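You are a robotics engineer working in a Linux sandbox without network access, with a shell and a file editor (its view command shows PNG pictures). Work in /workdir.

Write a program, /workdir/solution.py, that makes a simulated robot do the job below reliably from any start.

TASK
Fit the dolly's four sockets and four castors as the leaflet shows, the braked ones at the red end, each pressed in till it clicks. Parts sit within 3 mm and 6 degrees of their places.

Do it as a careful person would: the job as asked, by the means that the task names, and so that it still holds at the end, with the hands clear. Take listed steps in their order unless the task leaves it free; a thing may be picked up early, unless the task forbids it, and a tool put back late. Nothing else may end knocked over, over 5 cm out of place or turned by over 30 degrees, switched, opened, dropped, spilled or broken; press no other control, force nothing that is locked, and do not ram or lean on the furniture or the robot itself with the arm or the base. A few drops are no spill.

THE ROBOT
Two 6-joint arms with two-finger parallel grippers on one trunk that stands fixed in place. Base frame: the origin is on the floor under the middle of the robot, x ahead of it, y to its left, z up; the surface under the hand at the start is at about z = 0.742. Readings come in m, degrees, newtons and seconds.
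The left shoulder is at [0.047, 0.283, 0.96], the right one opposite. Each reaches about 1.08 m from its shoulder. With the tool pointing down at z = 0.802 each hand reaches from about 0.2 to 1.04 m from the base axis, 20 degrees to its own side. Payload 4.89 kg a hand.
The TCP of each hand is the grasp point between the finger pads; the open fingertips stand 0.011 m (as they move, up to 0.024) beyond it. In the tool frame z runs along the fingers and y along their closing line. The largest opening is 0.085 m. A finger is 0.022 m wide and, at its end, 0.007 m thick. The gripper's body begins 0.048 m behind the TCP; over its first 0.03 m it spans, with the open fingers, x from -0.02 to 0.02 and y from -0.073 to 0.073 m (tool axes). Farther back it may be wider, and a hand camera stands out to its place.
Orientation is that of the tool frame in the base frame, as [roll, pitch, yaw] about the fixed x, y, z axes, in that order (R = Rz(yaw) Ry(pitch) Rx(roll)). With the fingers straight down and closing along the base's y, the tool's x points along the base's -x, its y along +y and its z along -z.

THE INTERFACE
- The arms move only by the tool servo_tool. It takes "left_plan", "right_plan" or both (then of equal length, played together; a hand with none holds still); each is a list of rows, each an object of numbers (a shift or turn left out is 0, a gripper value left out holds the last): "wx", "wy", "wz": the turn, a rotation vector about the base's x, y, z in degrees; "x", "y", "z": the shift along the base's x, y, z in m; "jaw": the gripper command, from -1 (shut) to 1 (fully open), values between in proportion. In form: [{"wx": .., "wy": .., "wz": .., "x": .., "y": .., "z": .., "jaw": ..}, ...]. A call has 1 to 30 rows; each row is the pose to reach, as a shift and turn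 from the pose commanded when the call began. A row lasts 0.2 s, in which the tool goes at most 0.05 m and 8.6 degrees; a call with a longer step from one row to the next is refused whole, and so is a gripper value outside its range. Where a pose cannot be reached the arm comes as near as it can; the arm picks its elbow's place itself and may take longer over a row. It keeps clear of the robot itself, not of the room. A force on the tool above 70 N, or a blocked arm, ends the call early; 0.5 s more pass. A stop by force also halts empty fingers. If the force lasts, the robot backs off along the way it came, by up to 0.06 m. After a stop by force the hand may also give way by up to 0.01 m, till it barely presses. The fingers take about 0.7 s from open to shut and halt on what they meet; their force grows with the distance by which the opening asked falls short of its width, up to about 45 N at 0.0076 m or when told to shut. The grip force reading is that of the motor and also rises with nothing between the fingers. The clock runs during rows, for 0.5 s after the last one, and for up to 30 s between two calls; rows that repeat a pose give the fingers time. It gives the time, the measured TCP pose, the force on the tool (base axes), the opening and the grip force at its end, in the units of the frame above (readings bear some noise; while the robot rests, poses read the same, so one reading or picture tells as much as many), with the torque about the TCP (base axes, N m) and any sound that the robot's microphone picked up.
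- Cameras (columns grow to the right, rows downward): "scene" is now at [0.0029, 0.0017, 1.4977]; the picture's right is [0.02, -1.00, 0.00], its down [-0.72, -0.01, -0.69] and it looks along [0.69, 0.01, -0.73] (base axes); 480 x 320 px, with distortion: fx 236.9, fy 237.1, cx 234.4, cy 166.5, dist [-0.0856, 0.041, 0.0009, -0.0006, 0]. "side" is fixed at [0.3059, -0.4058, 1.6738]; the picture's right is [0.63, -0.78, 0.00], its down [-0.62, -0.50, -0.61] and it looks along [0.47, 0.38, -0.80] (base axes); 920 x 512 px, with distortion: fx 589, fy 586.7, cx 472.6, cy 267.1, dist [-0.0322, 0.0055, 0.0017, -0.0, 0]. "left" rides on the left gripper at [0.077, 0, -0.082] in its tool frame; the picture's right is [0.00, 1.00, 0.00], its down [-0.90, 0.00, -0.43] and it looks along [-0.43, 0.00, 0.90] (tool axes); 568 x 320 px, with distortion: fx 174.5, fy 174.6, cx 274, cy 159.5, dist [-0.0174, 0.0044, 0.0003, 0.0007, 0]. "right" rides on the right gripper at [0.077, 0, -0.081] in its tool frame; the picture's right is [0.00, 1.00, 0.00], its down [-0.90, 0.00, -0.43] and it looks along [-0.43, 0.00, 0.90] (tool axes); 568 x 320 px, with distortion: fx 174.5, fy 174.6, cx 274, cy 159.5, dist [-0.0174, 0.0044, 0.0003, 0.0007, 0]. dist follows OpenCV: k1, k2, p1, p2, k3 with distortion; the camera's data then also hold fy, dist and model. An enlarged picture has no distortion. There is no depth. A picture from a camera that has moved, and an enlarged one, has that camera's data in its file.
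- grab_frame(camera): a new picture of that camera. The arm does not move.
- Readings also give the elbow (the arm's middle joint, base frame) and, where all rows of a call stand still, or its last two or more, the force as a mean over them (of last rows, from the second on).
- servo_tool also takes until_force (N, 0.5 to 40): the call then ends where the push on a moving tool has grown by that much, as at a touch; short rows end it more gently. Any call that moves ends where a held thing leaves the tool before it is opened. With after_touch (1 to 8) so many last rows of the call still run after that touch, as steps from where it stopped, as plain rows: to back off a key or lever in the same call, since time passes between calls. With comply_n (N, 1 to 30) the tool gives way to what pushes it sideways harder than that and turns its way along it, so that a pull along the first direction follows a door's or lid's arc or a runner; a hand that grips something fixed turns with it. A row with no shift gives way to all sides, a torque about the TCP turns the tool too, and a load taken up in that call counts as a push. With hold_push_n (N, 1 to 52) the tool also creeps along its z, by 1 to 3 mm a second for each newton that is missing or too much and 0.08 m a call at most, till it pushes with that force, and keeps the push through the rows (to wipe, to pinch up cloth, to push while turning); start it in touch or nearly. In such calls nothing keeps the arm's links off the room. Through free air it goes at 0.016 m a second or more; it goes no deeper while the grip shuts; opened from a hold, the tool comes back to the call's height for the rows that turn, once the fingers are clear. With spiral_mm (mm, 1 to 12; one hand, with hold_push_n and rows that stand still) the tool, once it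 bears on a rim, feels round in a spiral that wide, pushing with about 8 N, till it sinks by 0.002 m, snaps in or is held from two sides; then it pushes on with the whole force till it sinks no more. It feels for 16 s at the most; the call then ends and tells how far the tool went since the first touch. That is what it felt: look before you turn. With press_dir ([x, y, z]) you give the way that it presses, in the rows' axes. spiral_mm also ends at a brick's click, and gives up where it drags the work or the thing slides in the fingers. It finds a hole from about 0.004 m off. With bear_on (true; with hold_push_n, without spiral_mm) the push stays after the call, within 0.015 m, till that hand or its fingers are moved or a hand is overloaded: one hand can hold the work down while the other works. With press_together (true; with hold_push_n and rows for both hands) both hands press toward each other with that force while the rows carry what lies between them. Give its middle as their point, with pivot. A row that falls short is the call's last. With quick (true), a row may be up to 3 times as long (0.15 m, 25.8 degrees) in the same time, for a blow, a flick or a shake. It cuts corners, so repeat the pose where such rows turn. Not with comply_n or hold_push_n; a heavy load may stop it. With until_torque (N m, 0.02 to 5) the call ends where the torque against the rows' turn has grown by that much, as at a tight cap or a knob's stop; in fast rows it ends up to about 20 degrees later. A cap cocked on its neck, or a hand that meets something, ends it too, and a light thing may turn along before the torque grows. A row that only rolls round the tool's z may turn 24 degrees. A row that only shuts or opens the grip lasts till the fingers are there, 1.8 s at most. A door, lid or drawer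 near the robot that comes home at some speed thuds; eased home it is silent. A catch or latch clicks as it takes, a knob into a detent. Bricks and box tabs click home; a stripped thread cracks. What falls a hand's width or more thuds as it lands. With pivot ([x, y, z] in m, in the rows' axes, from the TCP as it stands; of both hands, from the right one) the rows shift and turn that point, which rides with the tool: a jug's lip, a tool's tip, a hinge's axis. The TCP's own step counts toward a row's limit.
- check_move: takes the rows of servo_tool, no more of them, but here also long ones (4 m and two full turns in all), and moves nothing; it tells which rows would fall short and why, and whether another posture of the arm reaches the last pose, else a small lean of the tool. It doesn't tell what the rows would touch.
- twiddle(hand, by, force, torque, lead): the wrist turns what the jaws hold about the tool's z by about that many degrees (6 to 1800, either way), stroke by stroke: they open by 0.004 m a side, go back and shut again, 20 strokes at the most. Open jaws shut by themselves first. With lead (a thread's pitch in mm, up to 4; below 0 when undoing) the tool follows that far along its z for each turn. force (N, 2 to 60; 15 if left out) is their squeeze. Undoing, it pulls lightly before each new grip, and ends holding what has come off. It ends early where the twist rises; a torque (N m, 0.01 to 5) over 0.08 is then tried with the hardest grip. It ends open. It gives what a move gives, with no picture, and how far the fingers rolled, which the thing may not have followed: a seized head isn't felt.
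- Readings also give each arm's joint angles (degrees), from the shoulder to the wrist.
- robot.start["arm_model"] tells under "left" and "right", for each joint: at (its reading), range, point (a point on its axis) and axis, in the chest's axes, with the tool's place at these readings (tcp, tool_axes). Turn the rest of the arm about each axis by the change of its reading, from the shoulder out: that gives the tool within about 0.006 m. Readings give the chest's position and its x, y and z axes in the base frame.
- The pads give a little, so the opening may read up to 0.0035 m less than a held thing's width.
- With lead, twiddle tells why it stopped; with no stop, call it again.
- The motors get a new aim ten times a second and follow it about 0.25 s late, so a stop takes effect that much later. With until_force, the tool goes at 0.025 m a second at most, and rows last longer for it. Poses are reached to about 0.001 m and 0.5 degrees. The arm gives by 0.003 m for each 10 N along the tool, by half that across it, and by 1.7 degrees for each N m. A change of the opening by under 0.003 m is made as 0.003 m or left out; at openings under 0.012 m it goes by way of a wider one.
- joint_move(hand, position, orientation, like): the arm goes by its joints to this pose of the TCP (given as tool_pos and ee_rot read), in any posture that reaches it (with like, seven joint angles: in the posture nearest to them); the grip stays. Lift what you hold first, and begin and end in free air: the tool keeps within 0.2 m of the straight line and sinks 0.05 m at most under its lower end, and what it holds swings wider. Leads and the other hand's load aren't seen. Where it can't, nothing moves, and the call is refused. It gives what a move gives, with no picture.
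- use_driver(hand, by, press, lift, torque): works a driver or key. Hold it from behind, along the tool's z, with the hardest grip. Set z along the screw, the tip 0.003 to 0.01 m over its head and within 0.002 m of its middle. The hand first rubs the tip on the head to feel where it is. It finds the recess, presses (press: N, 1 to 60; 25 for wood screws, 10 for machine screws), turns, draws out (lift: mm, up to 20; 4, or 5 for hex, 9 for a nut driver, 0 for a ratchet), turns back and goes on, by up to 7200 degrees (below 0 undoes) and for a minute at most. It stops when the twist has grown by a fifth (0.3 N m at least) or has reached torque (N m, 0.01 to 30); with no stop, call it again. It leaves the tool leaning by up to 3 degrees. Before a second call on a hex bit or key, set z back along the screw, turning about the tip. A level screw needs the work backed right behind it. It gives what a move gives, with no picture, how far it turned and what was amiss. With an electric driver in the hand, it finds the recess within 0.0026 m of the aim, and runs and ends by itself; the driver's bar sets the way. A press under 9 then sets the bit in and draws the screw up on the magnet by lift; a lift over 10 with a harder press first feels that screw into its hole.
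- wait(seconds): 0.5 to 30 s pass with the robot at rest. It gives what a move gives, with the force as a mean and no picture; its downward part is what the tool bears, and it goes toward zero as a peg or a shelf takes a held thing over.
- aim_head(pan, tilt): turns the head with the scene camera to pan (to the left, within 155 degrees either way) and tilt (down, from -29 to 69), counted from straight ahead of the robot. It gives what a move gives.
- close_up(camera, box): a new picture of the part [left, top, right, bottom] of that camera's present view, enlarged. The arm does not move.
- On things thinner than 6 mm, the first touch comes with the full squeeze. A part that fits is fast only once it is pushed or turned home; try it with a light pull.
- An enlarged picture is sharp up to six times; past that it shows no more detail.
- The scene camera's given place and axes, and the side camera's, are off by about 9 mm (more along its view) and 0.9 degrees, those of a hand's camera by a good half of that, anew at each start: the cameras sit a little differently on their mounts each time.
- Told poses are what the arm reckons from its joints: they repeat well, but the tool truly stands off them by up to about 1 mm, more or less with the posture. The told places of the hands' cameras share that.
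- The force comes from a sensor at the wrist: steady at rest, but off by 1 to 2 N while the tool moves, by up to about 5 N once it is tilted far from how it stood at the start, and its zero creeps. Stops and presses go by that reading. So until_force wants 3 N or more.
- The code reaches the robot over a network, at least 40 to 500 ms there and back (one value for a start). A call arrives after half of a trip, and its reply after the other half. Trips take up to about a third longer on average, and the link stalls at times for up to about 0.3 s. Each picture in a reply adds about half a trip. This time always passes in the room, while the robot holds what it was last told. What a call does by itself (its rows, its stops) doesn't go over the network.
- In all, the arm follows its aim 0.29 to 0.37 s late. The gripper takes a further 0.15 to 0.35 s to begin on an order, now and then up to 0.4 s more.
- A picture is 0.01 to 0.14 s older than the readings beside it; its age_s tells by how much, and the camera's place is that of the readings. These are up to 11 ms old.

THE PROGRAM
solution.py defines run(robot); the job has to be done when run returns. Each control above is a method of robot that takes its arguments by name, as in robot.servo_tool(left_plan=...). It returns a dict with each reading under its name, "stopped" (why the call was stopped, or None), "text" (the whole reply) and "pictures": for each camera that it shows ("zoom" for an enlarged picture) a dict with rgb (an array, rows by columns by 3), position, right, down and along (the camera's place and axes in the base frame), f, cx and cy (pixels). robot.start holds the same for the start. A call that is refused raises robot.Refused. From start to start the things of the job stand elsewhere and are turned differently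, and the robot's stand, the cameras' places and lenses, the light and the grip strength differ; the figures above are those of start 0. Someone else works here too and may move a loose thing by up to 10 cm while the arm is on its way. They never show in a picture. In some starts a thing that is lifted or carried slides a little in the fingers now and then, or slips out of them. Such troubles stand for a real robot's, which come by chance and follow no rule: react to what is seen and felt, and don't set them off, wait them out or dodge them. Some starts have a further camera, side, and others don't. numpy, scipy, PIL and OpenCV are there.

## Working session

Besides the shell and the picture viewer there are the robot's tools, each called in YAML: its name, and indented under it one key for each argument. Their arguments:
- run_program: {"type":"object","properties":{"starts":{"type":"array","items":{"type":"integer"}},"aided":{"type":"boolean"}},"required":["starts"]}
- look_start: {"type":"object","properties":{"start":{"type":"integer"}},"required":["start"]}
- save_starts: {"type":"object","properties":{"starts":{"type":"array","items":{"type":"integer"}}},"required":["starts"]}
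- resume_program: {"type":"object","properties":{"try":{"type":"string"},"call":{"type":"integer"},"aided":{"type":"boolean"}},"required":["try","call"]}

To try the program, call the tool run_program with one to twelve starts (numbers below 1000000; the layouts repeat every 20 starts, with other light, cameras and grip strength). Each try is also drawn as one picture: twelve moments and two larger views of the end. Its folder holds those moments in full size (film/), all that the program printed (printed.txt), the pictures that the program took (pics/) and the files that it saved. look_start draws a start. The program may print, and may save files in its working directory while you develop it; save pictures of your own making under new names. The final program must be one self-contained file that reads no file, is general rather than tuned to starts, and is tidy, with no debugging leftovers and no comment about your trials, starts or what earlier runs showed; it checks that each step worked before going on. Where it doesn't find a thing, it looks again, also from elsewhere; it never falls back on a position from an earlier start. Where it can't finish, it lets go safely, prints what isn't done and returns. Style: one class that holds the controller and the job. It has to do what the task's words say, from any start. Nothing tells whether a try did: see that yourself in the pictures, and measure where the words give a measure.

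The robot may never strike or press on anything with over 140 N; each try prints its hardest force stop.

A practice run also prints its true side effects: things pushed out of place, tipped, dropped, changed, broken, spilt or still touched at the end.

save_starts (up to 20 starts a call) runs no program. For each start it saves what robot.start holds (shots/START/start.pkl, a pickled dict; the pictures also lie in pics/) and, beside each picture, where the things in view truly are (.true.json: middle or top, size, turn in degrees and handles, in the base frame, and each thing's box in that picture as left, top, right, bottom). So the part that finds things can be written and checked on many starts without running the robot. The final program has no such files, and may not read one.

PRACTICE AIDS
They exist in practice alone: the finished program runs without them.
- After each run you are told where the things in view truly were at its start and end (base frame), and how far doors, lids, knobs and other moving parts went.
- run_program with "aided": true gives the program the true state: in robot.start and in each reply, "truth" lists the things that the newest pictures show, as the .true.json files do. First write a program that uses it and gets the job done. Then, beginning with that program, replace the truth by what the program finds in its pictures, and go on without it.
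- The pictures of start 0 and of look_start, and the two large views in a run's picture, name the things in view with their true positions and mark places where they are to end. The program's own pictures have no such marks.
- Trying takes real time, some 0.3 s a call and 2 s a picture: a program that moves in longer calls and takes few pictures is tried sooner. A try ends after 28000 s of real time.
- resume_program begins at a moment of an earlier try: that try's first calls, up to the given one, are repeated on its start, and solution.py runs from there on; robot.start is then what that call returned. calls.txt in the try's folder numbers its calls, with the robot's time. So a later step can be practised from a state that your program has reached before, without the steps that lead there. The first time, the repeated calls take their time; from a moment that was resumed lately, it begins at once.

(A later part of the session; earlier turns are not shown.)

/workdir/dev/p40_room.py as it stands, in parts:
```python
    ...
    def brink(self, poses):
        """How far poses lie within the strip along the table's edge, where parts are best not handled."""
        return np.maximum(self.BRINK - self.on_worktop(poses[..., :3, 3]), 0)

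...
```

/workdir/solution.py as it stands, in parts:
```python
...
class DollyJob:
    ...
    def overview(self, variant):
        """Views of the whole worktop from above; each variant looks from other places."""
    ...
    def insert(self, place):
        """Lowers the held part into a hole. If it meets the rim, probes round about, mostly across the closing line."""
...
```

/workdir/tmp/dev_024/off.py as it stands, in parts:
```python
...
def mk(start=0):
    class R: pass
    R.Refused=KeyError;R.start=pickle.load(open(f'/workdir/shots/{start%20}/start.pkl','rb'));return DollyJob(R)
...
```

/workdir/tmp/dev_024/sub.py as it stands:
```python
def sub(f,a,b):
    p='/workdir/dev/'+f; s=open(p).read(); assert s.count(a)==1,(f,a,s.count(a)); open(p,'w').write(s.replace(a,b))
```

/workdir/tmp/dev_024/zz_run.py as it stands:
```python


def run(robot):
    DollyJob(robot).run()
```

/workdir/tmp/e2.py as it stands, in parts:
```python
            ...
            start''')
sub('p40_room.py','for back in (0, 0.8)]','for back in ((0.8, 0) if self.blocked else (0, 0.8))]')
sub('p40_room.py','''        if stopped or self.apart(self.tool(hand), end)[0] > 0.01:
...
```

run_program:
  starts: [3000,3021,3043,3064,3087,3108,3129,3150,3171,3192,3218,3239]

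```text
start 3000: the program crashed; ended at 0 s after 0 calls; force stops 0; side effects: none; picture: runs/038_start3000/film.png
truly, at the start (base frame, m): dolly board middle [0.782, 0.033, 0.763], turned -96.0 degrees; castor socket middle [0.757, 0.428, 0.758], turned -34.0 degrees; castor socket middle [0.818, 0.44, 0.758], turned 110.0 degrees; castor socket middle [0.756, 0.25, 0.758], turned 127.0 degrees; castor socket middle [0.888, 0.279, 0.758], turned -102.0 degrees; braked castor middle [0.741, -0.232, 0.789], turned -88.0 degrees; braked castor middle [0.903, -0.429, 0.756], turned 72.0 degrees; plain castor middle [0.844, -0.221, 0.789], turned -88.0 degrees; plain castor middle [0.583, -0.219, 0.757], turned 15.0 degrees; castor holder middle [0.794, -0.254, 0.754], turned -88.0 degrees; socket holder middle [0.725, 0.329, 0.756], turned -86.0 degrees
truly, at the end (base frame, m): dolly board middle [0.782, 0.033, 0.763], turned -96.0 degrees; castor socket middle [0.757, 0.428, 0.758], turned -34.0 degrees; castor socket middle [0.818, 0.44, 0.758], turned 110.0 degrees; castor socket middle [0.756, 0.25, 0.758], turned 127.0 degrees; castor socket middle [0.888, 0.279, 0.758], turned -102.0 degrees; braked castor middle [0.741, -0.232, 0.789], turned -88.0 degrees; braked castor middle [0.903, -0.429, 0.756], turned 72.0 degrees; plain castor middle [0.844, -0.221, 0.789], turned -88.0 degrees; plain castor middle [0.583, -0.219, 0.757], turned 15.0 degrees; castor holder middle [0.794, -0.254, 0.754], turned -88.0 degrees; socket holder middle [0.725, 0.329, 0.756], turned -86.0 degrees
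Traceback (most recent call last):
  File "solution.py", line 1537, in run
    DollyJob(robot).run()
    ~~~~~~~~~~~~~~~~~~~^^
  File "solution.py", line 1521, in run
    self.survey()
    ~~~~~~~~~~~^^
  File "solution.py", line 1052, in survey
    views = self.overview(self.surveys - 1)
  File "solution.py", line 982, in overview
    views.append(self.look(hand, pose, [0.76, *point[1:]], 0.24))
                 ~~~~~~~~~^^^^^^^^^^^^^^^^^^^^^^^^^^^^^^^^^^^^^^
  File "solution.py", line 972, in look
    self.travel(hand, pose, self.OPEN)
    ~~~~~~~~~~~^^^^^^^^^^^^^^^^^^^^^^^
  File "solution.py", line 913, in travel
    self.rest(self.OTHER[hand])
    ~~~~~~~~~^^^^^^^^^^^^^^^^^^
  File "solution.py", line 909, in rest
    self.cross(hand, pose)
    ~~~~~~~~~~^^^^^^^^^^^^
  File "solution.py", line 900, in cross
    stopped = self.follow(hand, self.route(hand, end, max(self.width(hand), opening or 0)), opening)
                                ~~~~~~~~~~^^^^^^^^^^^^^^^^^^^^^^^^^^^^^^^^^^^^^^^^^^^^^^^^
  File "solution.py", line 892, in route
    for first, last in sorted(pairs, key=lambda pair: price(pair[0]) + price(pair[1])):
                       ~~~~~~^^^^^^^^^^^^^^^^^^^^^^^^^^^^^^^^^^^^^^^^^^^^^^^^^^^^^^^^^
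  File "solution.py", line 892, in <lambda>
    for first, last in sorted(pairs, key=lambda pair: price(pair[0]) + price(pair[1])):
                                                      ~~~~~^^^^^^^^^
  File "solution.py", line 879, in price
    return way[-1, 2, 3] + 3 * bool(len(load)) * max(self.brink(way[-1]) - self.brink(way[0]), 0)
                                                     ~~~~~~~~~~^^^^^^^^^
  File "solution.py", line 870, in brink
    return np.maximum(self.BRINK - self.on_worktop(poses[..., :3, 3]), 0)
                                   ~~~~~~~~~~~~~~~^^^^^^^^^^^^^^^^^^^
  File "solution.py", line 601, in on_worktop
    sides = self.worktop["planes"][2:]
            ~~~~~~~~~~~~^^^^^^^^^^
TypeError: 'NoneType' object is not subscriptable

start 3021: the program crashed; ended at 0 s after 0 calls; force stops 0; side effects: none; picture: runs/038_start3021/film.png
truly, at the start (base frame, m): dolly board middle [0.714, 0.087, 0.763], turned 169.0 degrees; castor socket middle [0.672, 0.496, 0.758], turned -103.0 degrees; castor socket middle [0.86, 0.459, 0.758], turned 5.0 degrees; castor socket middle [0.659, 0.434, 0.758], turned 144.0 degrees; castor socket middle [0.794, 0.314, 0.773], turned -150.0 degrees; braked castor middle [0.69, -0.155, 0.789], turned -107.0 degrees; braked castor middle [0.953, -0.288, 0.756], turned 77.0 degrees; plain castor middle [0.792, -0.177, 0.789], turned -107.0 degrees; plain castor middle [0.572, -0.35, 0.757], turned -162.0 degrees; socket holder middle [0.793, 0.377, 0.756], turned -85.0 degrees; castor holder middle [0.733, -0.193, 0.754], turned -107.0 degrees
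truly, at the end (base frame, m): dolly board middle [0.714, 0.087, 0.763], turned 169.0 degrees; castor socket middle [0.672, 0.496, 0.758], turned -103.0 degrees; castor socket middle [0.86, 0.459, 0.758], turned 5.0 degrees; castor socket middle [0.659, 0.434, 0.758], turned 144.0 degrees; castor socket middle [0.794, 0.314, 0.773], turned -150.0 degrees; braked castor middle [0.69, -0.155, 0.789], turned -107.0 degrees; braked castor middle [0.953, -0.288, 0.756], turned 77.0 degrees; plain castor middle [0.792, -0.177, 0.789], turned -107.0 degrees; plain castor middle [0.572, -0.35, 0.757], turned -162.0 degrees; socket holder middle [0.793, 0.377, 0.756], turned -85.0 degrees; castor holder middle [0.733, -0.193, 0.754], turned -107.0 degrees
Traceback (most recent call last):
  File "solution.py", line 1537, in run
    DollyJob(robot).run()
    ~~~~~~~~~~~~~~~~~~~^^
  File "solution.py", line 1521, in run
    self.survey()
    ~~~~~~~~~~~^^
  File "solution.py", line 1052, in survey
    views = self.overview(self.surveys - 1)
  File "solution.py", line 982, in overview
    views.append(self.look(hand, pose, [0.76, *point[1:]], 0.24))
                 ~~~~~~~~~^^^^^^^^^^^^^^^^^^^^^^^^^^^^^^^^^^^^^^
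  File "solution.py", line 972, in look
    self.travel(hand, pose, self.OPEN)
    ~~~~~~~~~~~^^^^^^^^^^^^^^^^^^^^^^^
  File "solution.py", line 913, in travel
    self.rest(self.OTHER[hand])
    ~~~~~~~~~^^^^^^^^^^^^^^^^^^
  File "solution.py", line 909, in rest
    self.cross(hand, pose)
    ~~~~~~~~~~^^^^^^^^^^^^
  File "solution.py", line 900, in cross
    stopped = self.follow(hand, self.route(hand, end, max(self.width(hand), opening or 0)), opening)
                                ~~~~~~~~~~^^^^^^^^^^^^^^^^^^^^^^^^^^^^^^^^^^^^^^^^^^^^^^^^
  File "solution.py", line 892, in route
    for first, last in sorted(pairs, key=lambda pair: price(pair[0]) + price(pair[1])):
                       ~~~~~~^^^^^^^^^^^^^^^^^^^^^^^^^^^^^^^^^^^^^^^^^^^^^^^^^^^^^^^^^
  File "solution.py", line 892, in <lambda>
    for first, last in sorted(pairs, key=lambda pair: price(pair[0]) + price(pair[1])):
                                                      ~~~~~^^^^^^^^^
  File "solution.py", line 879, in price
    return way[-1, 2, 3] + 3 * bool(len(load)) * max(self.brink(way[-1]) - self.brink(way[0]), 0)
                                                     ~~~~~~~~~~^^^^^^^^^
  File "solution.py", line 870, in brink
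    return np.maximum(self.BRINK - self.on_worktop(poses[..., :3, 3]), 0)
                                   ~~~~~~~~~~~~~~~^^^^^^^^^^^^^^^^^^^
  File "solution.py", line 601, in on_worktop
    sides = self.worktop["planes"][2:]
            ~~~~~~~~~~~~^^^^^^^^^^
TypeError: 'NoneType' object is not subscriptable

start 3043: the program crashed; ended at 0 s after 0 calls; force stops 0; side effects: none; picture: runs/038_start3043/film.png
truly, at the start (base frame, m): dolly board middle [0.674, 0.043, 0.763], turned 14.0 degrees; castor socket middle [0.564, 0.435, 0.758], turned 42.0 degrees; castor socket middle [0.787, 0.368, 0.773], turned 52.0 degrees; castor socket middle [0.686, 0.307, 0.773], turned -140.0 degrees; castor socket middle [0.767, 0.296, 0.773], turned -83.0 degrees; braked castor middle [0.693, -0.158, 0.757], turned -154.0 degrees; braked castor middle [0.77, -0.398, 0.756], turned 101.0 degrees; plain castor middle [0.892, -0.241, 0.757], turned 155.0 degrees; plain castor middle [0.655, -0.259, 0.757], turned -22.0 degrees; socket holder middle [0.729, 0.326, 0.756], turned -83.0 degrees; castor holder middle [0.774, -0.275, 0.754], turned -91.0 degrees
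truly, at the end (base frame, m): dolly board middle [0.674, 0.043, 0.763], turned 14.0 degrees; castor socket middle [0.564, 0.435, 0.758], turned 42.0 degrees; castor socket middle [0.787, 0.368, 0.773], turned 52.0 degrees; castor socket middle [0.686, 0.307, 0.773], turned -140.0 degrees; castor socket middle [0.767, 0.296, 0.773], turned -83.0 degrees; braked castor middle [0.693, -0.158, 0.757], turned -154.0 degrees; braked castor middle [0.77, -0.398, 0.756], turned 101.0 degrees; plain castor middle [0.892, -0.241, 0.757], turned 155.0 degrees; plain castor middle [0.655, -0.259, 0.757], turned -22.0 degrees; socket holder middle [0.729, 0.326, 0.756], turned -83.0 degrees; castor holder middle [0.774, -0.275, 0.754], turned -91.0 degrees
Traceback (most recent call last):
  File "solution.py", line 1537, in run
    DollyJob(robot).run()
    ~~~~~~~~~~~~~~~~~~~^^
  File "solution.py", line 1521, in run
    self.survey()
    ~~~~~~~~~~~^^
  File "solution.py", line 1052, in survey
    views = self.overview(self.surveys - 1)
  File "solution.py", line 982, in overview
    views.append(self.look(hand, pose, [0.76, *point[1:]], 0.24))
                 ~~~~~~~~~^^^^^^^^^^^^^^^^^^^^^^^^^^^^^^^^^^^^^^
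  File "solution.py", line 972, in look
    self.travel(hand, pose, self.OPEN)
    ~~~~~~~~~~~^^^^^^^^^^^^^^^^^^^^^^^
  File "solution.py", line 913, in travel
    self.rest(self.OTHER[hand])
    ~~~~~~~~~^^^^^^^^^^^^^^^^^^
  File "solution.py", line 909, in rest
    self.cross(hand, pose)
    ~~~~~~~~~~^^^^^^^^^^^^
  File "solution.py", line 900, in cross
    stopped = self.follow(hand, self.route(hand, end, max(self.width(hand), opening or 0)), opening)
                                ~~~~~~~~~~^^^^^^^^^^^^^^^^^^^^^^^^^^^^^^^^^^^^^^^^^^^^^^^^
  File "solution.py", line 892, in route
    for first, last in sorted(pairs, key=lambda pair: price(pair[0]) + price(pair[1])):
                       ~~~~~~^^^^^^^^^^^^^^^^^^^^^^^^^^^^^^^^^^^^^^^^^^^^^^^^^^^^^^^^^
  File "solution.py", line 892, in <lambda>
    for first, last in sorted(pairs, key=lambda pair: price(pair[0]) + price(pair[1])):
                                                      ~~~~~^^^^^^^^^
  File "solution.py", line 879, in price
    return way[-1, 2, 3] + 3 * bool(len(load)) * max(self.brink(way[-1]) - self.brink(way[0]), 0)
                                                     ~~~~~~~~~~^^^^^^^^^
  File "solution.py", line 870, in brink
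    return np.maximum(self.BRINK - self.on_worktop(poses[..., :3, 3]), 0)
                                   ~~~~~~~~~~~~~~~^^^^^^^^^^^^^^^^^^^
  File "solution.py", line 601, in on_worktop
    sides = self.worktop["planes"][2:]
            ~~~~~~~~~~~~^^^^^^^^^^
TypeError: 'NoneType' object is not subscriptable

start 3064: the program crashed; ended at 0 s after 0 calls; force stops 0; side effects: none; picture: runs/038_start3064/film.png
truly, at the start (base frame, m): dolly board middle [0.837, -0.012, 0.763], turned -177.0 degrees; castor socket middle [0.691, 0.313, 0.758], turned -156.0 degrees; castor socket middle [0.923, 0.257, 0.773], turned -104.0 degrees; castor socket middle [0.682, 0.196, 0.758], turned 168.0 degrees; castor socket middle [0.874, 0.186, 0.773], turned -73.0 degrees; braked castor middle [0.724, -0.225, 0.756], turned 172.0 degrees; braked castor middle [0.758, -0.455, 0.756], turned -80.0 degrees; plain castor middle [0.902, -0.162, 0.758], turned -66.0 degrees; plain castor middle [0.586, -0.255, 0.757], turned 121.0 degrees; castor holder middle [0.862, -0.28, 0.754], turned -81.0 degrees; socket holder middle [0.882, 0.232, 0.756], turned -104.0 degrees
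truly, at the end (base frame, m): dolly board middle [0.837, -0.012, 0.763], turned -177.0 degrees; castor socket middle [0.691, 0.313, 0.758], turned -156.0 degrees; castor socket middle [0.923, 0.257, 0.773], turned -104.0 degrees; castor socket middle [0.682, 0.196, 0.758], turned 168.0 degrees; castor socket middle [0.874, 0.186, 0.773], turned -73.0 degrees; braked castor middle [0.724, -0.225, 0.756], turned 172.0 degrees; braked castor middle [0.758, -0.455, 0.756], turned -80.0 degrees; plain castor middle [0.902, -0.162, 0.758], turned -66.0 degrees; plain castor middle [0.586, -0.255, 0.757], turned 121.0 degrees; castor holder middle [0.862, -0.28, 0.754], turned -81.0 degrees; socket holder middle [0.882, 0.232, 0.756], turned -104.0 degrees
Traceback (most recent call last):
  File "solution.py", line 1537, in run
    DollyJob(robot).run()
    ~~~~~~~~~~~~~~~~~~~^^
  File "solution.py", line 1521, in run
    self.survey()
    ~~~~~~~~~~~^^
  File "solution.py", line 1052, in survey
    views = self.overview(self.surveys - 1)
  File "solution.py", line 982, in overview
    views.append(self.look(hand, pose, [0.76, *point[1:]], 0.24))
                 ~~~~~~~~~^^^^^^^^^^^^^^^^^^^^^^^^^^^^^^^^^^^^^^
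  File "solution.py", line 972, in look
    self.travel(hand, pose, self.OPEN)
    ~~~~~~~~~~~^^^^^^^^^^^^^^^^^^^^^^^
  File "solution.py", line 913, in travel
    self.rest(self.OTHER[hand])
    ~~~~~~~~~^^^^^^^^^^^^^^^^^^
  File "solution.py", line 909, in rest
    self.cross(hand, pose)
    ~~~~~~~~~~^^^^^^^^^^^^
  File "solution.py", line 900, in cross
    stopped = self.follow(hand, self.route(hand, end, max(self.width(hand), opening or 0)), opening)
                                ~~~~~~~~~~^^^^^^^^^^^^^^^^^^^^^^^^^^^^^^^^^^^^^^^^^^^^^^^^
  File "solution.py", line 892, in route
    for first, last in sorted(pairs, key=lambda pair: price(pair[0]) + price(pair[1])):
                       ~~~~~~^^^^^^^^^^^^^^^^^^^^^^^^^^^^^^^^^^^^^^^^^^^^^^^^^^^^^^^^^
  File "solution.py", line 892, in <lambda>
    for first, last in sorted(pairs, key=lambda pair: price(pair[0]) + price(pair[1])):
                                                      ~~~~~^^^^^^^^^
  File "solution.py", line 879, in price
    return way[-1, 2, 3] + 3 * bool(len(load)) * max(self.brink(way[-1]) - self.brink(way[0]), 0)
                                                     ~~~~~~~~~~^^^^^^^^^
  File "solution.py", line 870, in brink
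    return np.maximum(self.BRINK - self.on_worktop(poses[..., :3, 3]), 0)
                                   ~~~~~~~~~~~~~~~^^^^^^^^^^^^^^^^^^^
  File "solution.py", line 601, in on_worktop
    sides = self.worktop["planes"][2:]
            ~~~~~~~~~~~~^^^^^^^^^^
TypeError: 'NoneType' object is not subscriptable

start 3087: the program crashed; ended at 0 s after 0 calls; force stops 0; side effects: none; picture: runs/038_start3087/film.png
truly, at the start (base frame, m): dolly board middle [0.76, 0.039, 0.763], turned -70.0 degrees; castor socket middle [0.687, 0.422, 0.758], turned -73.0 degrees; castor socket middle [0.789, 0.431, 0.758], turned -83.0 degrees; castor socket middle [0.697, 0.271, 0.773], turned 83.0 degrees; castor socket middle [0.803, 0.334, 0.753], turned 125.0 degrees; braked castor middle [0.696, -0.301, 0.789], turned -72.0 degrees; braked castor middle [0.89, -0.323, 0.757], turned -97.0 degrees; plain castor middle [0.826, -0.241, 0.789], turned 159.0 degrees; plain castor middle [0.642, -0.462, 0.757], turned -88.0 degrees; socket holder middle [0.72, 0.335, 0.756], turned -90.0 degrees; castor holder middle [0.753, -0.307, 0.754], turned -72.0 degrees
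truly, at the end (base frame, m): dolly board middle [0.76, 0.039, 0.763], turned -70.0 degrees; castor socket middle [0.687, 0.422, 0.758], turned -73.0 degrees; castor socket middle [0.789, 0.431, 0.758], turned -83.0 degrees; castor socket middle [0.697, 0.271, 0.773], turned 83.0 degrees; castor socket middle [0.803, 0.334, 0.753], turned 125.0 degrees; braked castor middle [0.696, -0.301, 0.789], turned -72.0 degrees; braked castor middle [0.89, -0.323, 0.757], turned -97.0 degrees; plain castor middle [0.826, -0.241, 0.789], turned 159.0 degrees; plain castor middle [0.642, -0.462, 0.757], turned -88.0 degrees; socket holder middle [0.72, 0.335, 0.756], turned -90.0 degrees; castor holder middle [0.753, -0.307, 0.754], turned -72.0 degrees
Traceback (most recent call last):
  File "solution.py", line 1537, in run
    DollyJob(robot).run()
    ~~~~~~~~~~~~~~~~~~~^^
  File "solution.py", line 1521, in run
    self.survey()
    ~~~~~~~~~~~^^
  File "solution.py", line 1052, in survey
    views = self.overview(self.surveys - 1)
  File "solution.py", line 982, in overview
    views.append(self.look(hand, pose, [0.76, *point[1:]], 0.24))
                 ~~~~~~~~~^^^^^^^^^^^^^^^^^^^^^^^^^^^^^^^^^^^^^^
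  File "solution.py", line 972, in look
    self.travel(hand, pose, self.OPEN)
    ~~~~~~~~~~~^^^^^^^^^^^^^^^^^^^^^^^
  File "solution.py", line 913, in travel
    self.rest(self.OTHER[hand])
    ~~~~~~~~~^^^^^^^^^^^^^^^^^^
  File "solution.py", line 909, in rest
    self.cross(hand, pose)
    ~~~~~~~~~~^^^^^^^^^^^^
  File "solution.py", line 900, in cross
    stopped = self.follow(hand, self.route(hand, end, max(self.width(hand), opening or 0)), opening)
                                ~~~~~~~~~~^^^^^^^^^^^^^^^^^^^^^^^^^^^^^^^^^^^^^^^^^^^^^^^^
  File "solution.py", line 892, in route
    for first, last in sorted(pairs, key=lambda pair: price(pair[0]) + price(pair[1])):
                       ~~~~~~^^^^^^^^^^^^^^^^^^^^^^^^^^^^^^^^^^^^^^^^^^^^^^^^^^^^^^^^^
  File "solution.py", line 892, in <lambda>
    for first, last in sorted(pairs, key=lambda pair: price(pair[0]) + price(pair[1])):
                                                      ~~~~~^^^^^^^^^
  File "solution.py", line 879, in price
    return way[-1, 2, 3] + 3 * bool(len(load)) * max(self.brink(way[-1]) - self.brink(way[0]), 0)
                                                     ~~~~~~~~~~^^^^^^^^^
  File "solution.py", line 870, in brink
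    return np.maximum(self.BRINK - self.on_worktop(poses[..., :3, 3]), 0)
                                   ~~~~~~~~~~~~~~~^^^^^^^^^^^^^^^^^^^
  File "solution.py", line 601, in on_worktop
    sides = self.worktop["planes"][2:]
            ~~~~~~~~~~~~^^^^^^^^^^
TypeError: 'NoneType' object is not subscriptable

start 3108: the program crashed; ended at 0 s after 0 calls; force stops 0; side effects: none; picture: runs/038_start3108/film.png
truly, at the start (base frame, m): dolly board middle [0.707, -0.017, 0.763], turned -99.0 degrees; castor socket middle [0.655, 0.38, 0.758], turned 144.0 degrees; castor socket middle [0.805, 0.357, 0.758], turned -173.0 degrees; castor socket middle [0.606, 0.291, 0.758], turned 130.0 degrees; castor socket middle [0.813, 0.208, 0.773], turned 164.0 degrees; braked castor middle [0.572, -0.271, 0.756], turned 127.0 degrees; braked castor middle [0.888, -0.48, 0.756], turned 111.0 degrees; plain castor middle [0.852, -0.29, 0.757], turned 163.0 degrees; plain castor middle [0.578, -0.411, 0.757], turned -168.0 degrees; socket holder middle [0.759, 0.265, 0.756], turned -85.0 degrees; castor holder middle [0.73, -0.315, 0.754], turned -90.0 degrees
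truly, at the end (base frame, m): dolly board middle [0.707, -0.017, 0.763], turned -99.0 degrees; castor socket middle [0.655, 0.38, 0.758], turned 144.0 degrees; castor socket middle [0.805, 0.357, 0.758], turned -173.0 degrees; castor socket middle [0.606, 0.291, 0.758], turned 130.0 degrees; castor socket middle [0.813, 0.208, 0.773], turned 164.0 degrees; braked castor middle [0.572, -0.271, 0.756], turned 127.0 degrees; braked castor middle [0.888, -0.48, 0.756], turned 111.0 degrees; plain castor middle [0.852, -0.29, 0.757], turned 163.0 degrees; plain castor middle [0.578, -0.411, 0.757], turned -168.0 degrees; socket holder middle [0.759, 0.265, 0.756], turned -85.0 degrees; castor holder middle [0.73, -0.315, 0.754], turned -90.0 degrees
Traceback (most recent call last):
  File "solution.py", line 1537, in run
    DollyJob(robot).run()
    ~~~~~~~~~~~~~~~~~~~^^
  File "solution.py", line 1521, in run
    self.survey()
    ~~~~~~~~~~~^^
  File "solution.py", line 1052, in survey
    views = self.overview(self.surveys - 1)
  File "solution.py", line 982, in overview
    views.append(self.look(hand, pose, [0.76, *point[1:]], 0.24))
                 ~~~~~~~~~^^^^^^^^^^^^^^^^^^^^^^^^^^^^^^^^^^^^^^
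  File "solution.py", line 972, in look
    self.travel(hand, pose, self.OPEN)
    ~~~~~~~~~~~^^^^^^^^^^^^^^^^^^^^^^^
  File "solution.py", line 913, in travel
    self.rest(self.OTHER[hand])
    ~~~~~~~~~^^^^^^^^^^^^^^^^^^
  File "solution.py", line 909, in rest
    self.cross(hand, pose)
    ~~~~~~~~~~^^^^^^^^^^^^
  File "solution.py", line 900, in cross
    stopped = self.follow(hand, self.route(hand, end, max(self.width(hand), opening or 0)), opening)
                                ~~~~~~~~~~^^^^^^^^^^^^^^^^^^^^^^^^^^^^^^^^^^^^^^^^^^^^^^^^
  File "solution.py", line 892, in route
    for first, last in sorted(pairs, key=lambda pair: price(pair[0]) + price(pair[1])):
                       ~~~~~~^^^^^^^^^^^^^^^^^^^^^^^^^^^^^^^^^^^^^^^^^^^^^^^^^^^^^^^^^
  File "solution.py", line 892, in <lambda>
    for first, last in sorted(pairs, key=lambda pair: price(pair[0]) + price(pair[1])):
                                                      ~~~~~^^^^^^^^^
  File "solution.py", line 879, in price
    return way[-1, 2, 3] + 3 * bool(len(load)) * max(self.brink(way[-1]) - self.brink(way[0]), 0)
                                                     ~~~~~~~~~~^^^^^^^^^
  File "solution.py", line 870, in brink
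    return np.maximum(self.BRINK - self.on_worktop(poses[..., :3, 3]), 0)
                                   ~~~~~~~~~~~~~~~^^^^^^^^^^^^^^^^^^^
  File "solution.py", line 601, in on_worktop
    sides = self.worktop["planes"][2:]
            ~~~~~~~~~~~~^^^^^^^^^^
TypeError: 'NoneType' object is not subscriptable

start 3129: the program crashed; ended at 0 s after 0 calls; force stops 0; side effects: none; picture: runs/038_start3129/film.png
truly, at the start (base frame, m): dolly board middle [0.641, 0.038, 0.763], turned 14.0 degrees; castor socket middle [0.676, 0.329, 0.773], turned -93.0 degrees; castor socket middle [0.74, 0.395, 0.758], turned 23.0 degrees; castor socket middle [0.621, 0.254, 0.758], turned -20.0 degrees; castor socket middle [0.812, 0.254, 0.753], turned 99.0 degrees; braked castor middle [0.606, -0.24, 0.789], turned -123.0 degrees; braked castor middle [0.847, -0.475, 0.756], turned -42.0 degrees; plain castor middle [0.845, -0.329, 0.757], turned -26.0 degrees; plain castor middle [0.532, -0.349, 0.757], turned 35.0 degrees; socket holder middle [0.724, 0.29, 0.756], turned -93.0 degrees; castor holder middle [0.637, -0.288, 0.754], turned -123.0 degrees
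truly, at the end (base frame, m): dolly board middle [0.641, 0.038, 0.763], turned 14.0 degrees; castor socket middle [0.676, 0.329, 0.773], turned -93.0 degrees; castor socket middle [0.74, 0.395, 0.758], turned 23.0 degrees; castor socket middle [0.621, 0.254, 0.758], turned -20.0 degrees; castor socket middle [0.812, 0.254, 0.753], turned 99.0 degrees; braked castor middle [0.606, -0.24, 0.789], turned -123.0 degrees; braked castor middle [0.847, -0.475, 0.756], turned -42.0 degrees; plain castor middle [0.845, -0.329, 0.757], turned -26.0 degrees; plain castor middle [0.532, -0.349, 0.757], turned 35.0 degrees; socket holder middle [0.724, 0.29, 0.756], turned -93.0 degrees; castor holder middle [0.637, -0.288, 0.754], turned -123.0 degrees
Traceback (most recent call last):
  File "solution.py", line 1537, in run
    DollyJob(robot).run()
    ~~~~~~~~~~~~~~~~~~~^^
  File "solution.py", line 1521, in run
    self.survey()
    ~~~~~~~~~~~^^
  File "solution.py", line 1052, in survey
    views = self.overview(self.surveys - 1)
  File "solution.py", line 982, in overview
    views.append(self.look(hand, pose, [0.76, *point[1:]], 0.24))
                 ~~~~~~~~~^^^^^^^^^^^^^^^^^^^^^^^^^^^^^^^^^^^^^^
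  File "solution.py", line 972, in look
    self.travel(hand, pose, self.OPEN)
    ~~~~~~~~~~~^^^^^^^^^^^^^^^^^^^^^^^
  File "solution.py", line 913, in travel
    self.rest(self.OTHER[hand])
    ~~~~~~~~~^^^^^^^^^^^^^^^^^^
  File "solution.py", line 909, in rest
    self.cross(hand, pose)
    ~~~~~~~~~~^^^^^^^^^^^^
  File "solution.py", line 900, in cross
    stopped = self.follow(hand, self.route(hand, end, max(self.width(hand), opening or 0)), opening)
                                ~~~~~~~~~~^^^^^^^^^^^^^^^^^^^^^^^^^^^^^^^^^^^^^^^^^^^^^^^^
  File "solution.py", line 892, in route
    for first, last in sorted(pairs, key=lambda pair: price(pair[0]) + price(pair[1])):
                       ~~~~~~^^^^^^^^^^^^^^^^^^^^^^^^^^^^^^^^^^^^^^^^^^^^^^^^^^^^^^^^^
  File "solution.py", line 892, in <lambda>
    for first, last in sorted(pairs, key=lambda pair: price(pair[0]) + price(pair[1])):
                                                      ~~~~~^^^^^^^^^
  File "solution.py", line 879, in price
    return way[-1, 2, 3] + 3 * bool(len(load)) * max(self.brink(way[-1]) - self.brink(way[0]), 0)
                                                     ~~~~~~~~~~^^^^^^^^^
  File "solution.py", line 870, in brink
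    return np.maximum(self.BRINK - self.on_worktop(poses[..., :3, 3]), 0)
                                   ~~~~~~~~~~~~~~~^^^^^^^^^^^^^^^^^^^
  File "solution.py", line 601, in on_worktop
    sides = self.worktop["planes"][2:]
            ~~~~~~~~~~~~^^^^^^^^^^
TypeError: 'NoneType' object is not subscriptable

start 3150: the program crashed; ended at 0 s after 0 calls; force stops 0; side effects: none; picture: runs/038_start3150/film.png
truly, at the start (base frame, m): dolly board middle [0.665, -0.039, 0.763], turned 20.0 degrees; castor socket middle [0.649, 0.343, 0.758], turned -77.0 degrees; castor socket middle [0.725, 0.332, 0.758], turned -108.0 degrees; castor socket middle [0.593, 0.224, 0.758], turned -173.0 degrees; castor socket middle [0.776, 0.154, 0.754], turned 91.0 degrees; braked castor middle [0.778, -0.289, 0.756], turned -45.0 degrees; braked castor middle [0.761, -0.476, 0.789], turned -110.0 degrees; plain castor middle [0.833, -0.337, 0.777], turned -104.0 degrees; plain castor middle [0.498, -0.317, 0.757], turned 137.0 degrees; socket holder middle [0.67, 0.235, 0.756], turned -90.0 degrees; castor holder middle [0.735, -0.397, 0.754], turned -110.0 degrees
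truly, at the end (base frame, m): dolly board middle [0.665, -0.039, 0.763], turned 20.0 degrees; castor socket middle [0.649, 0.343, 0.758], turned -77.0 degrees; castor socket middle [0.725, 0.332, 0.758], turned -108.0 degrees; castor socket middle [0.593, 0.224, 0.758], turned -173.0 degrees; castor socket middle [0.776, 0.154, 0.754], turned 91.0 degrees; braked castor middle [0.778, -0.289, 0.756], turned -45.0 degrees; braked castor middle [0.761, -0.476, 0.789], turned -110.0 degrees; plain castor middle [0.833, -0.337, 0.777], turned -104.0 degrees; plain castor middle [0.498, -0.317, 0.757], turned 137.0 degrees; socket holder middle [0.67, 0.235, 0.756], turned -90.0 degrees; castor holder middle [0.735, -0.397, 0.754], turned -110.0 degrees
Traceback (most recent call last):
  File "solution.py", line 1537, in run
    DollyJob(robot).run()
    ~~~~~~~~~~~~~~~~~~~^^
  File "solution.py", line 1521, in run
    self.survey()
    ~~~~~~~~~~~^^
  File "solution.py", line 1052, in survey
    views = self.overview(self.surveys - 1)
  File "solution.py", line 982, in overview
    views.append(self.look(hand, pose, [0.76, *point[1:]], 0.24))
                 ~~~~~~~~~^^^^^^^^^^^^^^^^^^^^^^^^^^^^^^^^^^^^^^
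  File "solution.py", line 972, in look
    self.travel(hand, pose, self.OPEN)
    ~~~~~~~~~~~^^^^^^^^^^^^^^^^^^^^^^^
  File "solution.py", line 913, in travel
    self.rest(self.OTHER[hand])
    ~~~~~~~~~^^^^^^^^^^^^^^^^^^
  File "solution.py", line 909, in rest
    self.cross(hand, pose)
    ~~~~~~~~~~^^^^^^^^^^^^
  File "solution.py", line 900, in cross
    stopped = self.follow(hand, self.route(hand, end, max(self.width(hand), opening or 0)), opening)
                                ~~~~~~~~~~^^^^^^^^^^^^^^^^^^^^^^^^^^^^^^^^^^^^^^^^^^^^^^^^
  File "solution.py", line 892, in route
    for first, last in sorted(pairs, key=lambda pair: price(pair[0]) + price(pair[1])):
                       ~~~~~~^^^^^^^^^^^^^^^^^^^^^^^^^^^^^^^^^^^^^^^^^^^^^^^^^^^^^^^^^
  File "solution.py", line 892, in <lambda>
    for first, last in sorted(pairs, key=lambda pair: price(pair[0]) + price(pair[1])):
                                                      ~~~~~^^^^^^^^^
  File "solution.py", line 879, in price
    return way[-1, 2, 3] + 3 * bool(len(load)) * max(self.brink(way[-1]) - self.brink(way[0]), 0)
                                                     ~~~~~~~~~~^^^^^^^^^
  File "solution.py", line 870, in brink
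    return np.maximum(self.BRINK - self.on_worktop(poses[..., :3, 3]), 0)
                                   ~~~~~~~~~~~~~~~^^^^^^^^^^^^^^^^^^^
  File "solution.py", line 601, in on_worktop
    sides = self.worktop["planes"][2:]
            ~~~~~~~~~~~~^^^^^^^^^^
TypeError: 'NoneType' object is not subscriptable

start 3171: the program crashed; ended at 0 s after 0 calls; force stops 0; side effects: none; picture: runs/038_start3171/film.png
truly, at the start (base frame, m): dolly board middle [0.771, 0.001, 0.763], turned -91.0 degrees; castor socket middle [0.63, 0.356, 0.758], turned -145.0 degrees; castor socket middle [0.762, 0.383, 0.758], turned 92.0 degrees; castor socket middle [0.706, 0.199, 0.753], turned -172.0 degrees; castor socket middle [0.81, 0.247, 0.758], turned -142.0 degrees; braked castor middle [0.55, -0.224, 0.756], turned -23.0 degrees; braked castor middle [0.705, -0.426, 0.783], turned 40.0 degrees; plain castor middle [0.873, -0.24, 0.757], turned -169.0 degrees; plain castor middle [0.594, -0.382, 0.789], turned -97.0 degrees; socket holder middle [0.72, 0.285, 0.756], turned -90.0 degrees; castor holder middle [0.653, -0.33, 0.754], turned -97.0 degrees
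truly, at the end (base frame, m): dolly board middle [0.771, 0.001, 0.763], turned -91.0 degrees; castor socket middle [0.63, 0.356, 0.758], turned -145.0 degrees; castor socket middle [0.762, 0.383, 0.758], turned 92.0 degrees; castor socket middle [0.706, 0.199, 0.753], turned -172.0 degrees; castor socket middle [0.81, 0.247, 0.758], turned -142.0 degrees; braked castor middle [0.55, -0.224, 0.756], turned -23.0 degrees; braked castor middle [0.705, -0.426, 0.783], turned 40.0 degrees; plain castor middle [0.873, -0.24, 0.757], turned -169.0 degrees; plain castor middle [0.594, -0.382, 0.789], turned -97.0 degrees; socket holder middle [0.72, 0.285, 0.756], turned -90.0 degrees; castor holder middle [0.653, -0.33, 0.754], turned -97.0 degrees
Traceback (most recent call last):
  File "solution.py", line 1537, in run
    DollyJob(robot).run()
    ~~~~~~~~~~~~~~~~~~~^^
  File "solution.py", line 1521, in run
    self.survey()
    ~~~~~~~~~~~^^
  File "solution.py", line 1052, in survey
    views = self.overview(self.surveys - 1)
  File "solution.py", line 982, in overview
    views.append(self.look(hand, pose, [0.76, *point[1:]], 0.24))
                 ~~~~~~~~~^^^^^^^^^^^^^^^^^^^^^^^^^^^^^^^^^^^^^^
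  File "solution.py", line 972, in look
    self.travel(hand, pose, self.OPEN)
    ~~~~~~~~~~~^^^^^^^^^^^^^^^^^^^^^^^
  File "solution.py", line 913, in travel
    self.rest(self.OTHER[hand])
    ~~~~~~~~~^^^^^^^^^^^^^^^^^^
  File "solution.py", line 909, in rest
    self.cross(hand, pose)
    ~~~~~~~~~~^^^^^^^^^^^^
  File "solution.py", line 900, in cross
    stopped = self.follow(hand, self.route(hand, end, max(self.width(hand), opening or 0)), opening)
                                ~~~~~~~~~~^^^^^^^^^^^^^^^^^^^^^^^^^^^^^^^^^^^^^^^^^^^^^^^^
  File "solution.py", line 892, in route
    for first, last in sorted(pairs, key=lambda pair: price(pair[0]) + price(pair[1])):
                       ~~~~~~^^^^^^^^^^^^^^^^^^^^^^^^^^^^^^^^^^^^^^^^^^^^^^^^^^^^^^^^^
  File "solution.py", line 892, in <lambda>
    for first, last in sorted(pairs, key=lambda pair: price(pair[0]) + price(pair[1])):
                                                      ~~~~~^^^^^^^^^
  File "solution.py", line 879, in price
    return way[-1, 2, 3] + 3 * bool(len(load)) * max(self.brink(way[-1]) - self.brink(way[0]), 0)
                                                     ~~~~~~~~~~^^^^^^^^^
  File "solution.py", line 870, in brink
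    return np.maximum(self.BRINK - self.on_worktop(poses[..., :3, 3]), 0)
                                   ~~~~~~~~~~~~~~~^^^^^^^^^^^^^^^^^^^
  File "solution.py", line 601, in on_worktop
    sides = self.worktop["planes"][2:]
            ~~~~~~~~~~~~^^^^^^^^^^
TypeError: 'NoneType' object is not subscriptable

start 3192: the program crashed; ended at 0 s after 0 calls; force stops 0; side effects: none; picture: runs/038_start3192/film.png
truly, at the start (base frame, m): dolly board middle [0.596, 0.03, 0.763], turned -170.0 degrees; castor socket middle [0.545, 0.334, 0.758], turned 45.0 degrees; castor socket middle [0.754, 0.307, 0.758], turned -90.0 degrees; castor socket middle [0.58, 0.27, 0.758], turned -88.0 degrees; castor socket middle [0.66, 0.257, 0.773], turned 120.0 degrees; braked castor middle [0.471, -0.192, 0.762], turned -155.0 degrees; braked castor middle [0.701, -0.265, 0.757], turned 148.0 degrees; plain castor middle [0.849, -0.213, 0.757], turned -136.0 degrees; plain castor middle [0.528, -0.35, 0.789], turned -80.0 degrees; socket holder middle [0.67, 0.285, 0.756], turned -90.0 degrees; castor holder middle [0.569, -0.284, 0.754], turned -80.0 degrees
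truly, at the end (base frame, m): dolly board middle [0.596, 0.03, 0.763], turned -170.0 degrees; castor socket middle [0.545, 0.334, 0.758], turned 45.0 degrees; castor socket middle [0.754, 0.307, 0.758], turned -90.0 degrees; castor socket middle [0.58, 0.27, 0.758], turned -88.0 degrees; castor socket middle [0.66, 0.257, 0.773], turned 120.0 degrees; braked castor middle [0.471, -0.192, 0.762], turned -155.0 degrees; braked castor middle [0.701, -0.265, 0.757], turned 148.0 degrees; plain castor middle [0.849, -0.213, 0.757], turned -136.0 degrees; plain castor middle [0.528, -0.35, 0.789], turned -80.0 degrees; socket holder middle [0.67, 0.285, 0.756], turned -90.0 degrees; castor holder middle [0.569, -0.284, 0.754], turned -80.0 degrees
Traceback (most recent call last):
  File "solution.py", line 1537, in run
    DollyJob(robot).run()
    ~~~~~~~~~~~~~~~~~~~^^
  File "solution.py", line 1521, in run
    self.survey()
    ~~~~~~~~~~~^^
  File "solution.py", line 1052, in survey
    views = self.overview(self.surveys - 1)
  File "solution.py", line 982, in overview
    views.append(self.look(hand, pose, [0.76, *point[1:]], 0.24))
                 ~~~~~~~~~^^^^^^^^^^^^^^^^^^^^^^^^^^^^^^^^^^^^^^
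  File "solution.py", line 972, in look
    self.travel(hand, pose, self.OPEN)
    ~~~~~~~~~~~^^^^^^^^^^^^^^^^^^^^^^^
  File "solution.py", line 913, in travel
    self.rest(self.OTHER[hand])
    ~~~~~~~~~^^^^^^^^^^^^^^^^^^
  File "solution.py", line 909, in rest
    self.cross(hand, pose)
    ~~~~~~~~~~^^^^^^^^^^^^
  File "solution.py", line 900, in cross
    stopped = self.follow(hand, self.route(hand, end, max(self.width(hand), opening or 0)), opening)
                                ~~~~~~~~~~^^^^^^^^^^^^^^^^^^^^^^^^^^^^^^^^^^^^^^^^^^^^^^^^
  File "solution.py", line 892, in route
    for first, last in sorted(pairs, key=lambda pair: price(pair[0]) + price(pair[1])):
                       ~~~~~~^^^^^^^^^^^^^^^^^^^^^^^^^^^^^^^^^^^^^^^^^^^^^^^^^^^^^^^^^
  File "solution.py", line 892, in <lambda>
    for first, last in sorted(pairs, key=lambda pair: price(pair[0]) + price(pair[1])):
                                                      ~~~~~^^^^^^^^^
  File "solution.py", line 879, in price
    return way[-1, 2, 3] + 3 * bool(len(load)) * max(self.brink(way[-1]) - self.brink(way[0]), 0)
                                                     ~~~~~~~~~~^^^^^^^^^
  File "solution.py", line 870, in brink
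    return np.maximum(self.BRINK - self.on_worktop(poses[..., :3, 3]), 0)
                                   ~~~~~~~~~~~~~~~^^^^^^^^^^^^^^^^^^^
  File "solution.py", line 601, in on_worktop
    sides = self.worktop["planes"][2:]
            ~~~~~~~~~~~~^^^^^^^^^^
TypeError: 'NoneType' object is not subscriptable

start 3218: the program crashed; ended at 0 s after 0 calls; force stops 0; side effects: none; picture: runs/038_start3218/film.png
truly, at the start (base frame, m): dolly board middle [0.687, -0.058, 0.763], turned -92.0 degrees; castor socket middle [0.56, 0.218, 0.758], turned -92.0 degrees; castor socket middle [0.797, 0.268, 0.773], turned 90.0 degrees; castor socket middle [0.668, 0.208, 0.758], turned -7.0 degrees; castor socket middle [0.738, 0.193, 0.773], turned -147.0 degrees; braked castor middle [0.549, -0.285, 0.788], turned -150.0 degrees; braked castor middle [0.802, -0.516, 0.756], turned -60.0 degrees; plain castor middle [0.619, -0.367, 0.789], turned -117.0 degrees; plain castor middle [0.435, -0.354, 0.757], turned -53.0 degrees; castor holder middle [0.558, -0.372, 0.754], turned -117.0 degrees; socket holder middle [0.729, 0.271, 0.756], turned -118.0 degrees; dolly leaflet middle [0.939, -0.046, 0.875], turned -88.0 degrees
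truly, at the end (base frame, m): dolly board middle [0.687, -0.058, 0.763], turned -92.0 degrees; castor socket middle [0.56, 0.218, 0.758], turned -92.0 degrees; castor socket middle [0.797, 0.268, 0.773], turned 90.0 degrees; castor socket middle [0.668, 0.208, 0.758], turned -7.0 degrees; castor socket middle [0.738, 0.193, 0.773], turned -147.0 degrees; braked castor middle [0.549, -0.285, 0.788], turned -150.0 degrees; braked castor middle [0.802, -0.516, 0.756], turned -60.0 degrees; plain castor middle [0.619, -0.367, 0.789], turned -117.0 degrees; plain castor middle [0.435, -0.354, 0.757], turned -53.0 degrees; castor holder middle [0.558, -0.372, 0.754], turned -117.0 degrees; socket holder middle [0.729, 0.271, 0.756], turned -118.0 degrees; dolly leaflet middle [0.939, -0.046, 0.875], turned -88.0 degrees
Traceback (most recent call last):
  File "solution.py", line 1537, in run
    DollyJob(robot).run()
    ~~~~~~~~~~~~~~~~~~~^^
  File "solution.py", line 1521, in run
    self.survey()
    ~~~~~~~~~~~^^
  File "solution.py", line 1052, in survey
    views = self.overview(self.surveys - 1)
  File "solution.py", line 982, in overview
    views.append(self.look(hand, pose, [0.76, *point[1:]], 0.24))
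                 ~~~~~~~~~^^^^^^^^^^^^^^^^^^^^^^^^^^^^^^^^^^^^^^
  File "solution.py", line 972, in look
    self.travel(hand, pose, self.OPEN)
    ~~~~~~~~~~~^^^^^^^^^^^^^^^^^^^^^^^
  File "solution.py", line 913, in travel
    self.rest(self.OTHER[hand])
    ~~~~~~~~~^^^^^^^^^^^^^^^^^^
  File "solution.py", line 909, in rest
    self.cross(hand, pose)
    ~~~~~~~~~~^^^^^^^^^^^^
  File "solution.py", line 900, in cross
    stopped = self.follow(hand, self.route(hand, end, max(self.width(hand), opening or 0)), opening)
                                ~~~~~~~~~~^^^^^^^^^^^^^^^^^^^^^^^^^^^^^^^^^^^^^^^^^^^^^^^^
  File "solution.py", line 892, in route
    for first, last in sorted(pairs, key=lambda pair: price(pair[0]) + price(pair[1])):
                       ~~~~~~^^^^^^^^^^^^^^^^^^^^^^^^^^^^^^^^^^^^^^^^^^^^^^^^^^^^^^^^^
  File "solution.py", line 892, in <lambda>
    for first, last in sorted(pairs, key=lambda pair: price(pair[0]) + price(pair[1])):
                                                      ~~~~~^^^^^^^^^
  File "solution.py", line 879, in price
    return way[-1, 2, 3] + 3 * bool(len(load)) * max(self.brink(way[-1]) - self.brink(way[0]), 0)
                                                     ~~~~~~~~~~^^^^^^^^^
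  File "solution.py", line 870, in brink
    return np.maximum(self.BRINK - self.on_worktop(poses[..., :3, 3]), 0)
                                   ~~~~~~~~~~~~~~~^^^^^^^^^^^^^^^^^^^
  File "solution.py", line 601, in on_worktop
    sides = self.worktop["planes"][2:]
            ~~~~~~~~~~~~^^^^^^^^^^
TypeError: 'NoneType' object is not subscriptable

start 3239: the program crashed; ended at 0 s after 0 calls; force stops 0; side effects: none; picture: runs/038_start3239/film.png
truly, at the start (base frame, m): dolly board middle [0.748, 0.093, 0.763], turned -21.0 degrees; castor socket middle [0.722, 0.492, 0.758], turned -48.0 degrees; castor socket middle [0.906, 0.451, 0.773], turned -85.0 degrees; castor socket middle [0.685, 0.314, 0.758], turned -62.0 degrees; castor socket middle [0.847, 0.372, 0.773], turned -174.0 degrees; braked castor middle [0.744, -0.131, 0.767], turned 50.0 degrees; braked castor middle [0.836, -0.375, 0.756], turned -5.0 degrees; plain castor middle [1.018, -0.21, 0.757], turned 134.0 degrees; plain castor middle [0.625, -0.289, 0.757], turned 36.0 degrees; socket holder middle [0.896, 0.384, 0.756], turned -74.0 degrees; castor holder middle [0.857, -0.205, 0.754], turned -92.0 degrees
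truly, at the end (base frame, m): dolly board middle [0.748, 0.093, 0.763], turned -21.0 degrees; castor socket middle [0.722, 0.492, 0.758], turned -48.0 degrees; castor socket middle [0.906, 0.451, 0.773], turned -85.0 degrees; castor socket middle [0.685, 0.314, 0.758], turned -62.0 degrees; castor socket middle [0.847, 0.372, 0.773], turned -174.0 degrees; braked castor middle [0.744, -0.131, 0.767], turned 50.0 degrees; braked castor middle [0.836, -0.375, 0.756], turned -5.0 degrees; plain castor middle [1.018, -0.21, 0.757], turned 134.0 degrees; plain castor middle [0.625, -0.289, 0.757], turned 36.0 degrees; socket holder middle [0.896, 0.384, 0.756], turned -74.0 degrees; castor holder middle [0.857, -0.205, 0.754], turned -92.0 degrees
Traceback (most recent call last):
  File "solution.py", line 1537, in run
    DollyJob(robot).run()
    ~~~~~~~~~~~~~~~~~~~^^
  File "solution.py", line 1521, in run
    self.survey()
    ~~~~~~~~~~~^^
  File "solution.py", line 1052, in survey
    views = self.overview(self.surveys - 1)
  File "solution.py", line 982, in overview
    views.append(self.look(hand, pose, [0.76, *point[1:]], 0.24))
                 ~~~~~~~~~^^^^^^^^^^^^^^^^^^^^^^^^^^^^^^^^^^^^^^
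  File "solution.py", line 972, in look
    self.travel(hand, pose, self.OPEN)
    ~~~~~~~~~~~^^^^^^^^^^^^^^^^^^^^^^^
  File "solution.py", line 913, in travel
    self.rest(self.OTHER[hand])
    ~~~~~~~~~^^^^^^^^^^^^^^^^^^
  File "solution.py", line 909, in rest
    self.cross(hand, pose)
    ~~~~~~~~~~^^^^^^^^^^^^
  File "solution.py", line 900, in cross
    stopped = self.follow(hand, self.route(hand, end, max(self.width(hand), opening or 0)), opening)
                                ~~~~~~~~~~^^^^^^^^^^^^^^^^^^^^^^^^^^^^^^^^^^^^^^^^^^^^^^^^
  File "solution.py", line 892, in route
    for first, last in sorted(pairs, key=lambda pair: price(pair[0]) + price(pair[1])):
                       ~~~~~~^^^^^^^^^^^^^^^^^^^^^^^^^^^^^^^^^^^^^^^^^^^^^^^^^^^^^^^^^
  File "solution.py", line 892, in <lambda>
    for first, last in sorted(pairs, key=lambda pair: price(pair[0]) + price(pair[1])):
                                                      ~~~~~^^^^^^^^^
  File "solution.py", line 879, in price
    return way[-1, 2, 3] + 3 * bool(len(load)) * max(self.brink(way[-1]) - self.brink(way[0]), 0)
                                                     ~~~~~~~~~~^^^^^^^^^
  File "solution.py", line 870, in brink
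    return np.maximum(self.BRINK - self.on_worktop(poses[..., :3, 3]), 0)
                                   ~~~~~~~~~~~~~~~^^^^^^^^^^^^^^^^^^^
  File "solution.py", line 601, in on_worktop
    sides = self.worktop["planes"][2:]
            ~~~~~~~~~~~~^^^^^^^^^^
TypeError: 'NoneType' object is not subscriptable
```

```bash
cd /workdir/dev && python3 - <<'E'
from sub import sub
sub('p40_room.py','''            return way[-1, 2, 3] + 3 * bool(len(load)) * max(self.brink(way[-1]) - self.brink(way[0]), 0)
''','''            return way[-1, 2, 3] + (3 * max(self.brink(way[-1]) - self.brink(way[0]), 0) if len(load) else 0)
''')
E
cd .. && ./build.sh zz_run.py && awk 'length>120' solution.py; python3 - <<'E'
import sys; sys.path.insert(0,'/workdir/dev')
from off import *
for s in range(20):
    d=mk(s); n=[]
    d.follow=lambda h,p,*a,**k:n.append(len(p)); d.close_up=lambda *a:None
    d.overview(0); print(s,len(n),end=' | ')
E
cp solution.py tmp/solution_039.py
```

```text
0 12 | 1 12 | 2 12 | 3 12 | 4 12 | 5 12 | 6 12 | 7 12 | 8 12 | 9 12 | 10 12 | 11 12 | 12 12 | 13 12 | 14 12 | 15 12 | 16 12 | 17 12 | 18 12 | 19 12 | 
```

run_program:
  starts: [4003]

```text
start 4003: the program ran to its end; ended at 1070 s after 439 calls; force stops 0; side effects: none; picture: runs/039_start4003/film.png
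truly, at the start (base frame, m): dolly board middle [0.674, 0.043, 0.763], turned 14.0 degrees; castor socket middle [0.564, 0.435, 0.758], turned 42.0 degrees; castor socket middle [0.787, 0.368, 0.773], turned 52.0 degrees; castor socket middle [0.686, 0.307, 0.773], turned -140.0 degrees; castor socket middle [0.767, 0.296, 0.773], turned -83.0 degrees; braked castor middle [0.693, -0.158, 0.757], turned -154.0 degrees; braked castor middle [0.77, -0.398, 0.756], turned 101.0 degrees; plain castor middle [0.892, -0.241, 0.757], turned 155.0 degrees; plain castor middle [0.655, -0.259, 0.757], turned -22.0 degrees; castor holder middle [0.774, -0.275, 0.754], turned -91.0 degrees; socket holder middle [0.729, 0.326, 0.756], turned -83.0 degrees
truly, at the end (base frame, m): dolly board middle [0.674, 0.043, 0.763], turned 14.0 degrees; castor socket middle [0.775, 0.155, 0.776], turned 28.0 degrees; castor socket middle [0.816, -0.01, 0.776], turned 168.0 degrees; castor socket middle [0.533, 0.096, 0.776], turned 74.0 degrees; castor socket middle [0.573, -0.069, 0.776], turned 180.0 degrees; braked castor middle [0.593, -0.064, 0.815], turned 14.0 degrees; braked castor middle [0.552, 0.101, 0.815], turned 14.0 degrees; plain castor middle [0.788, 0.158, 0.815], turned 14.0 degrees; plain castor middle [0.829, -0.007, 0.815], turned 14.0 degrees
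Setback: the fingers met something on the way to a part.
Setback: the fingers met something on the way to a part.
```

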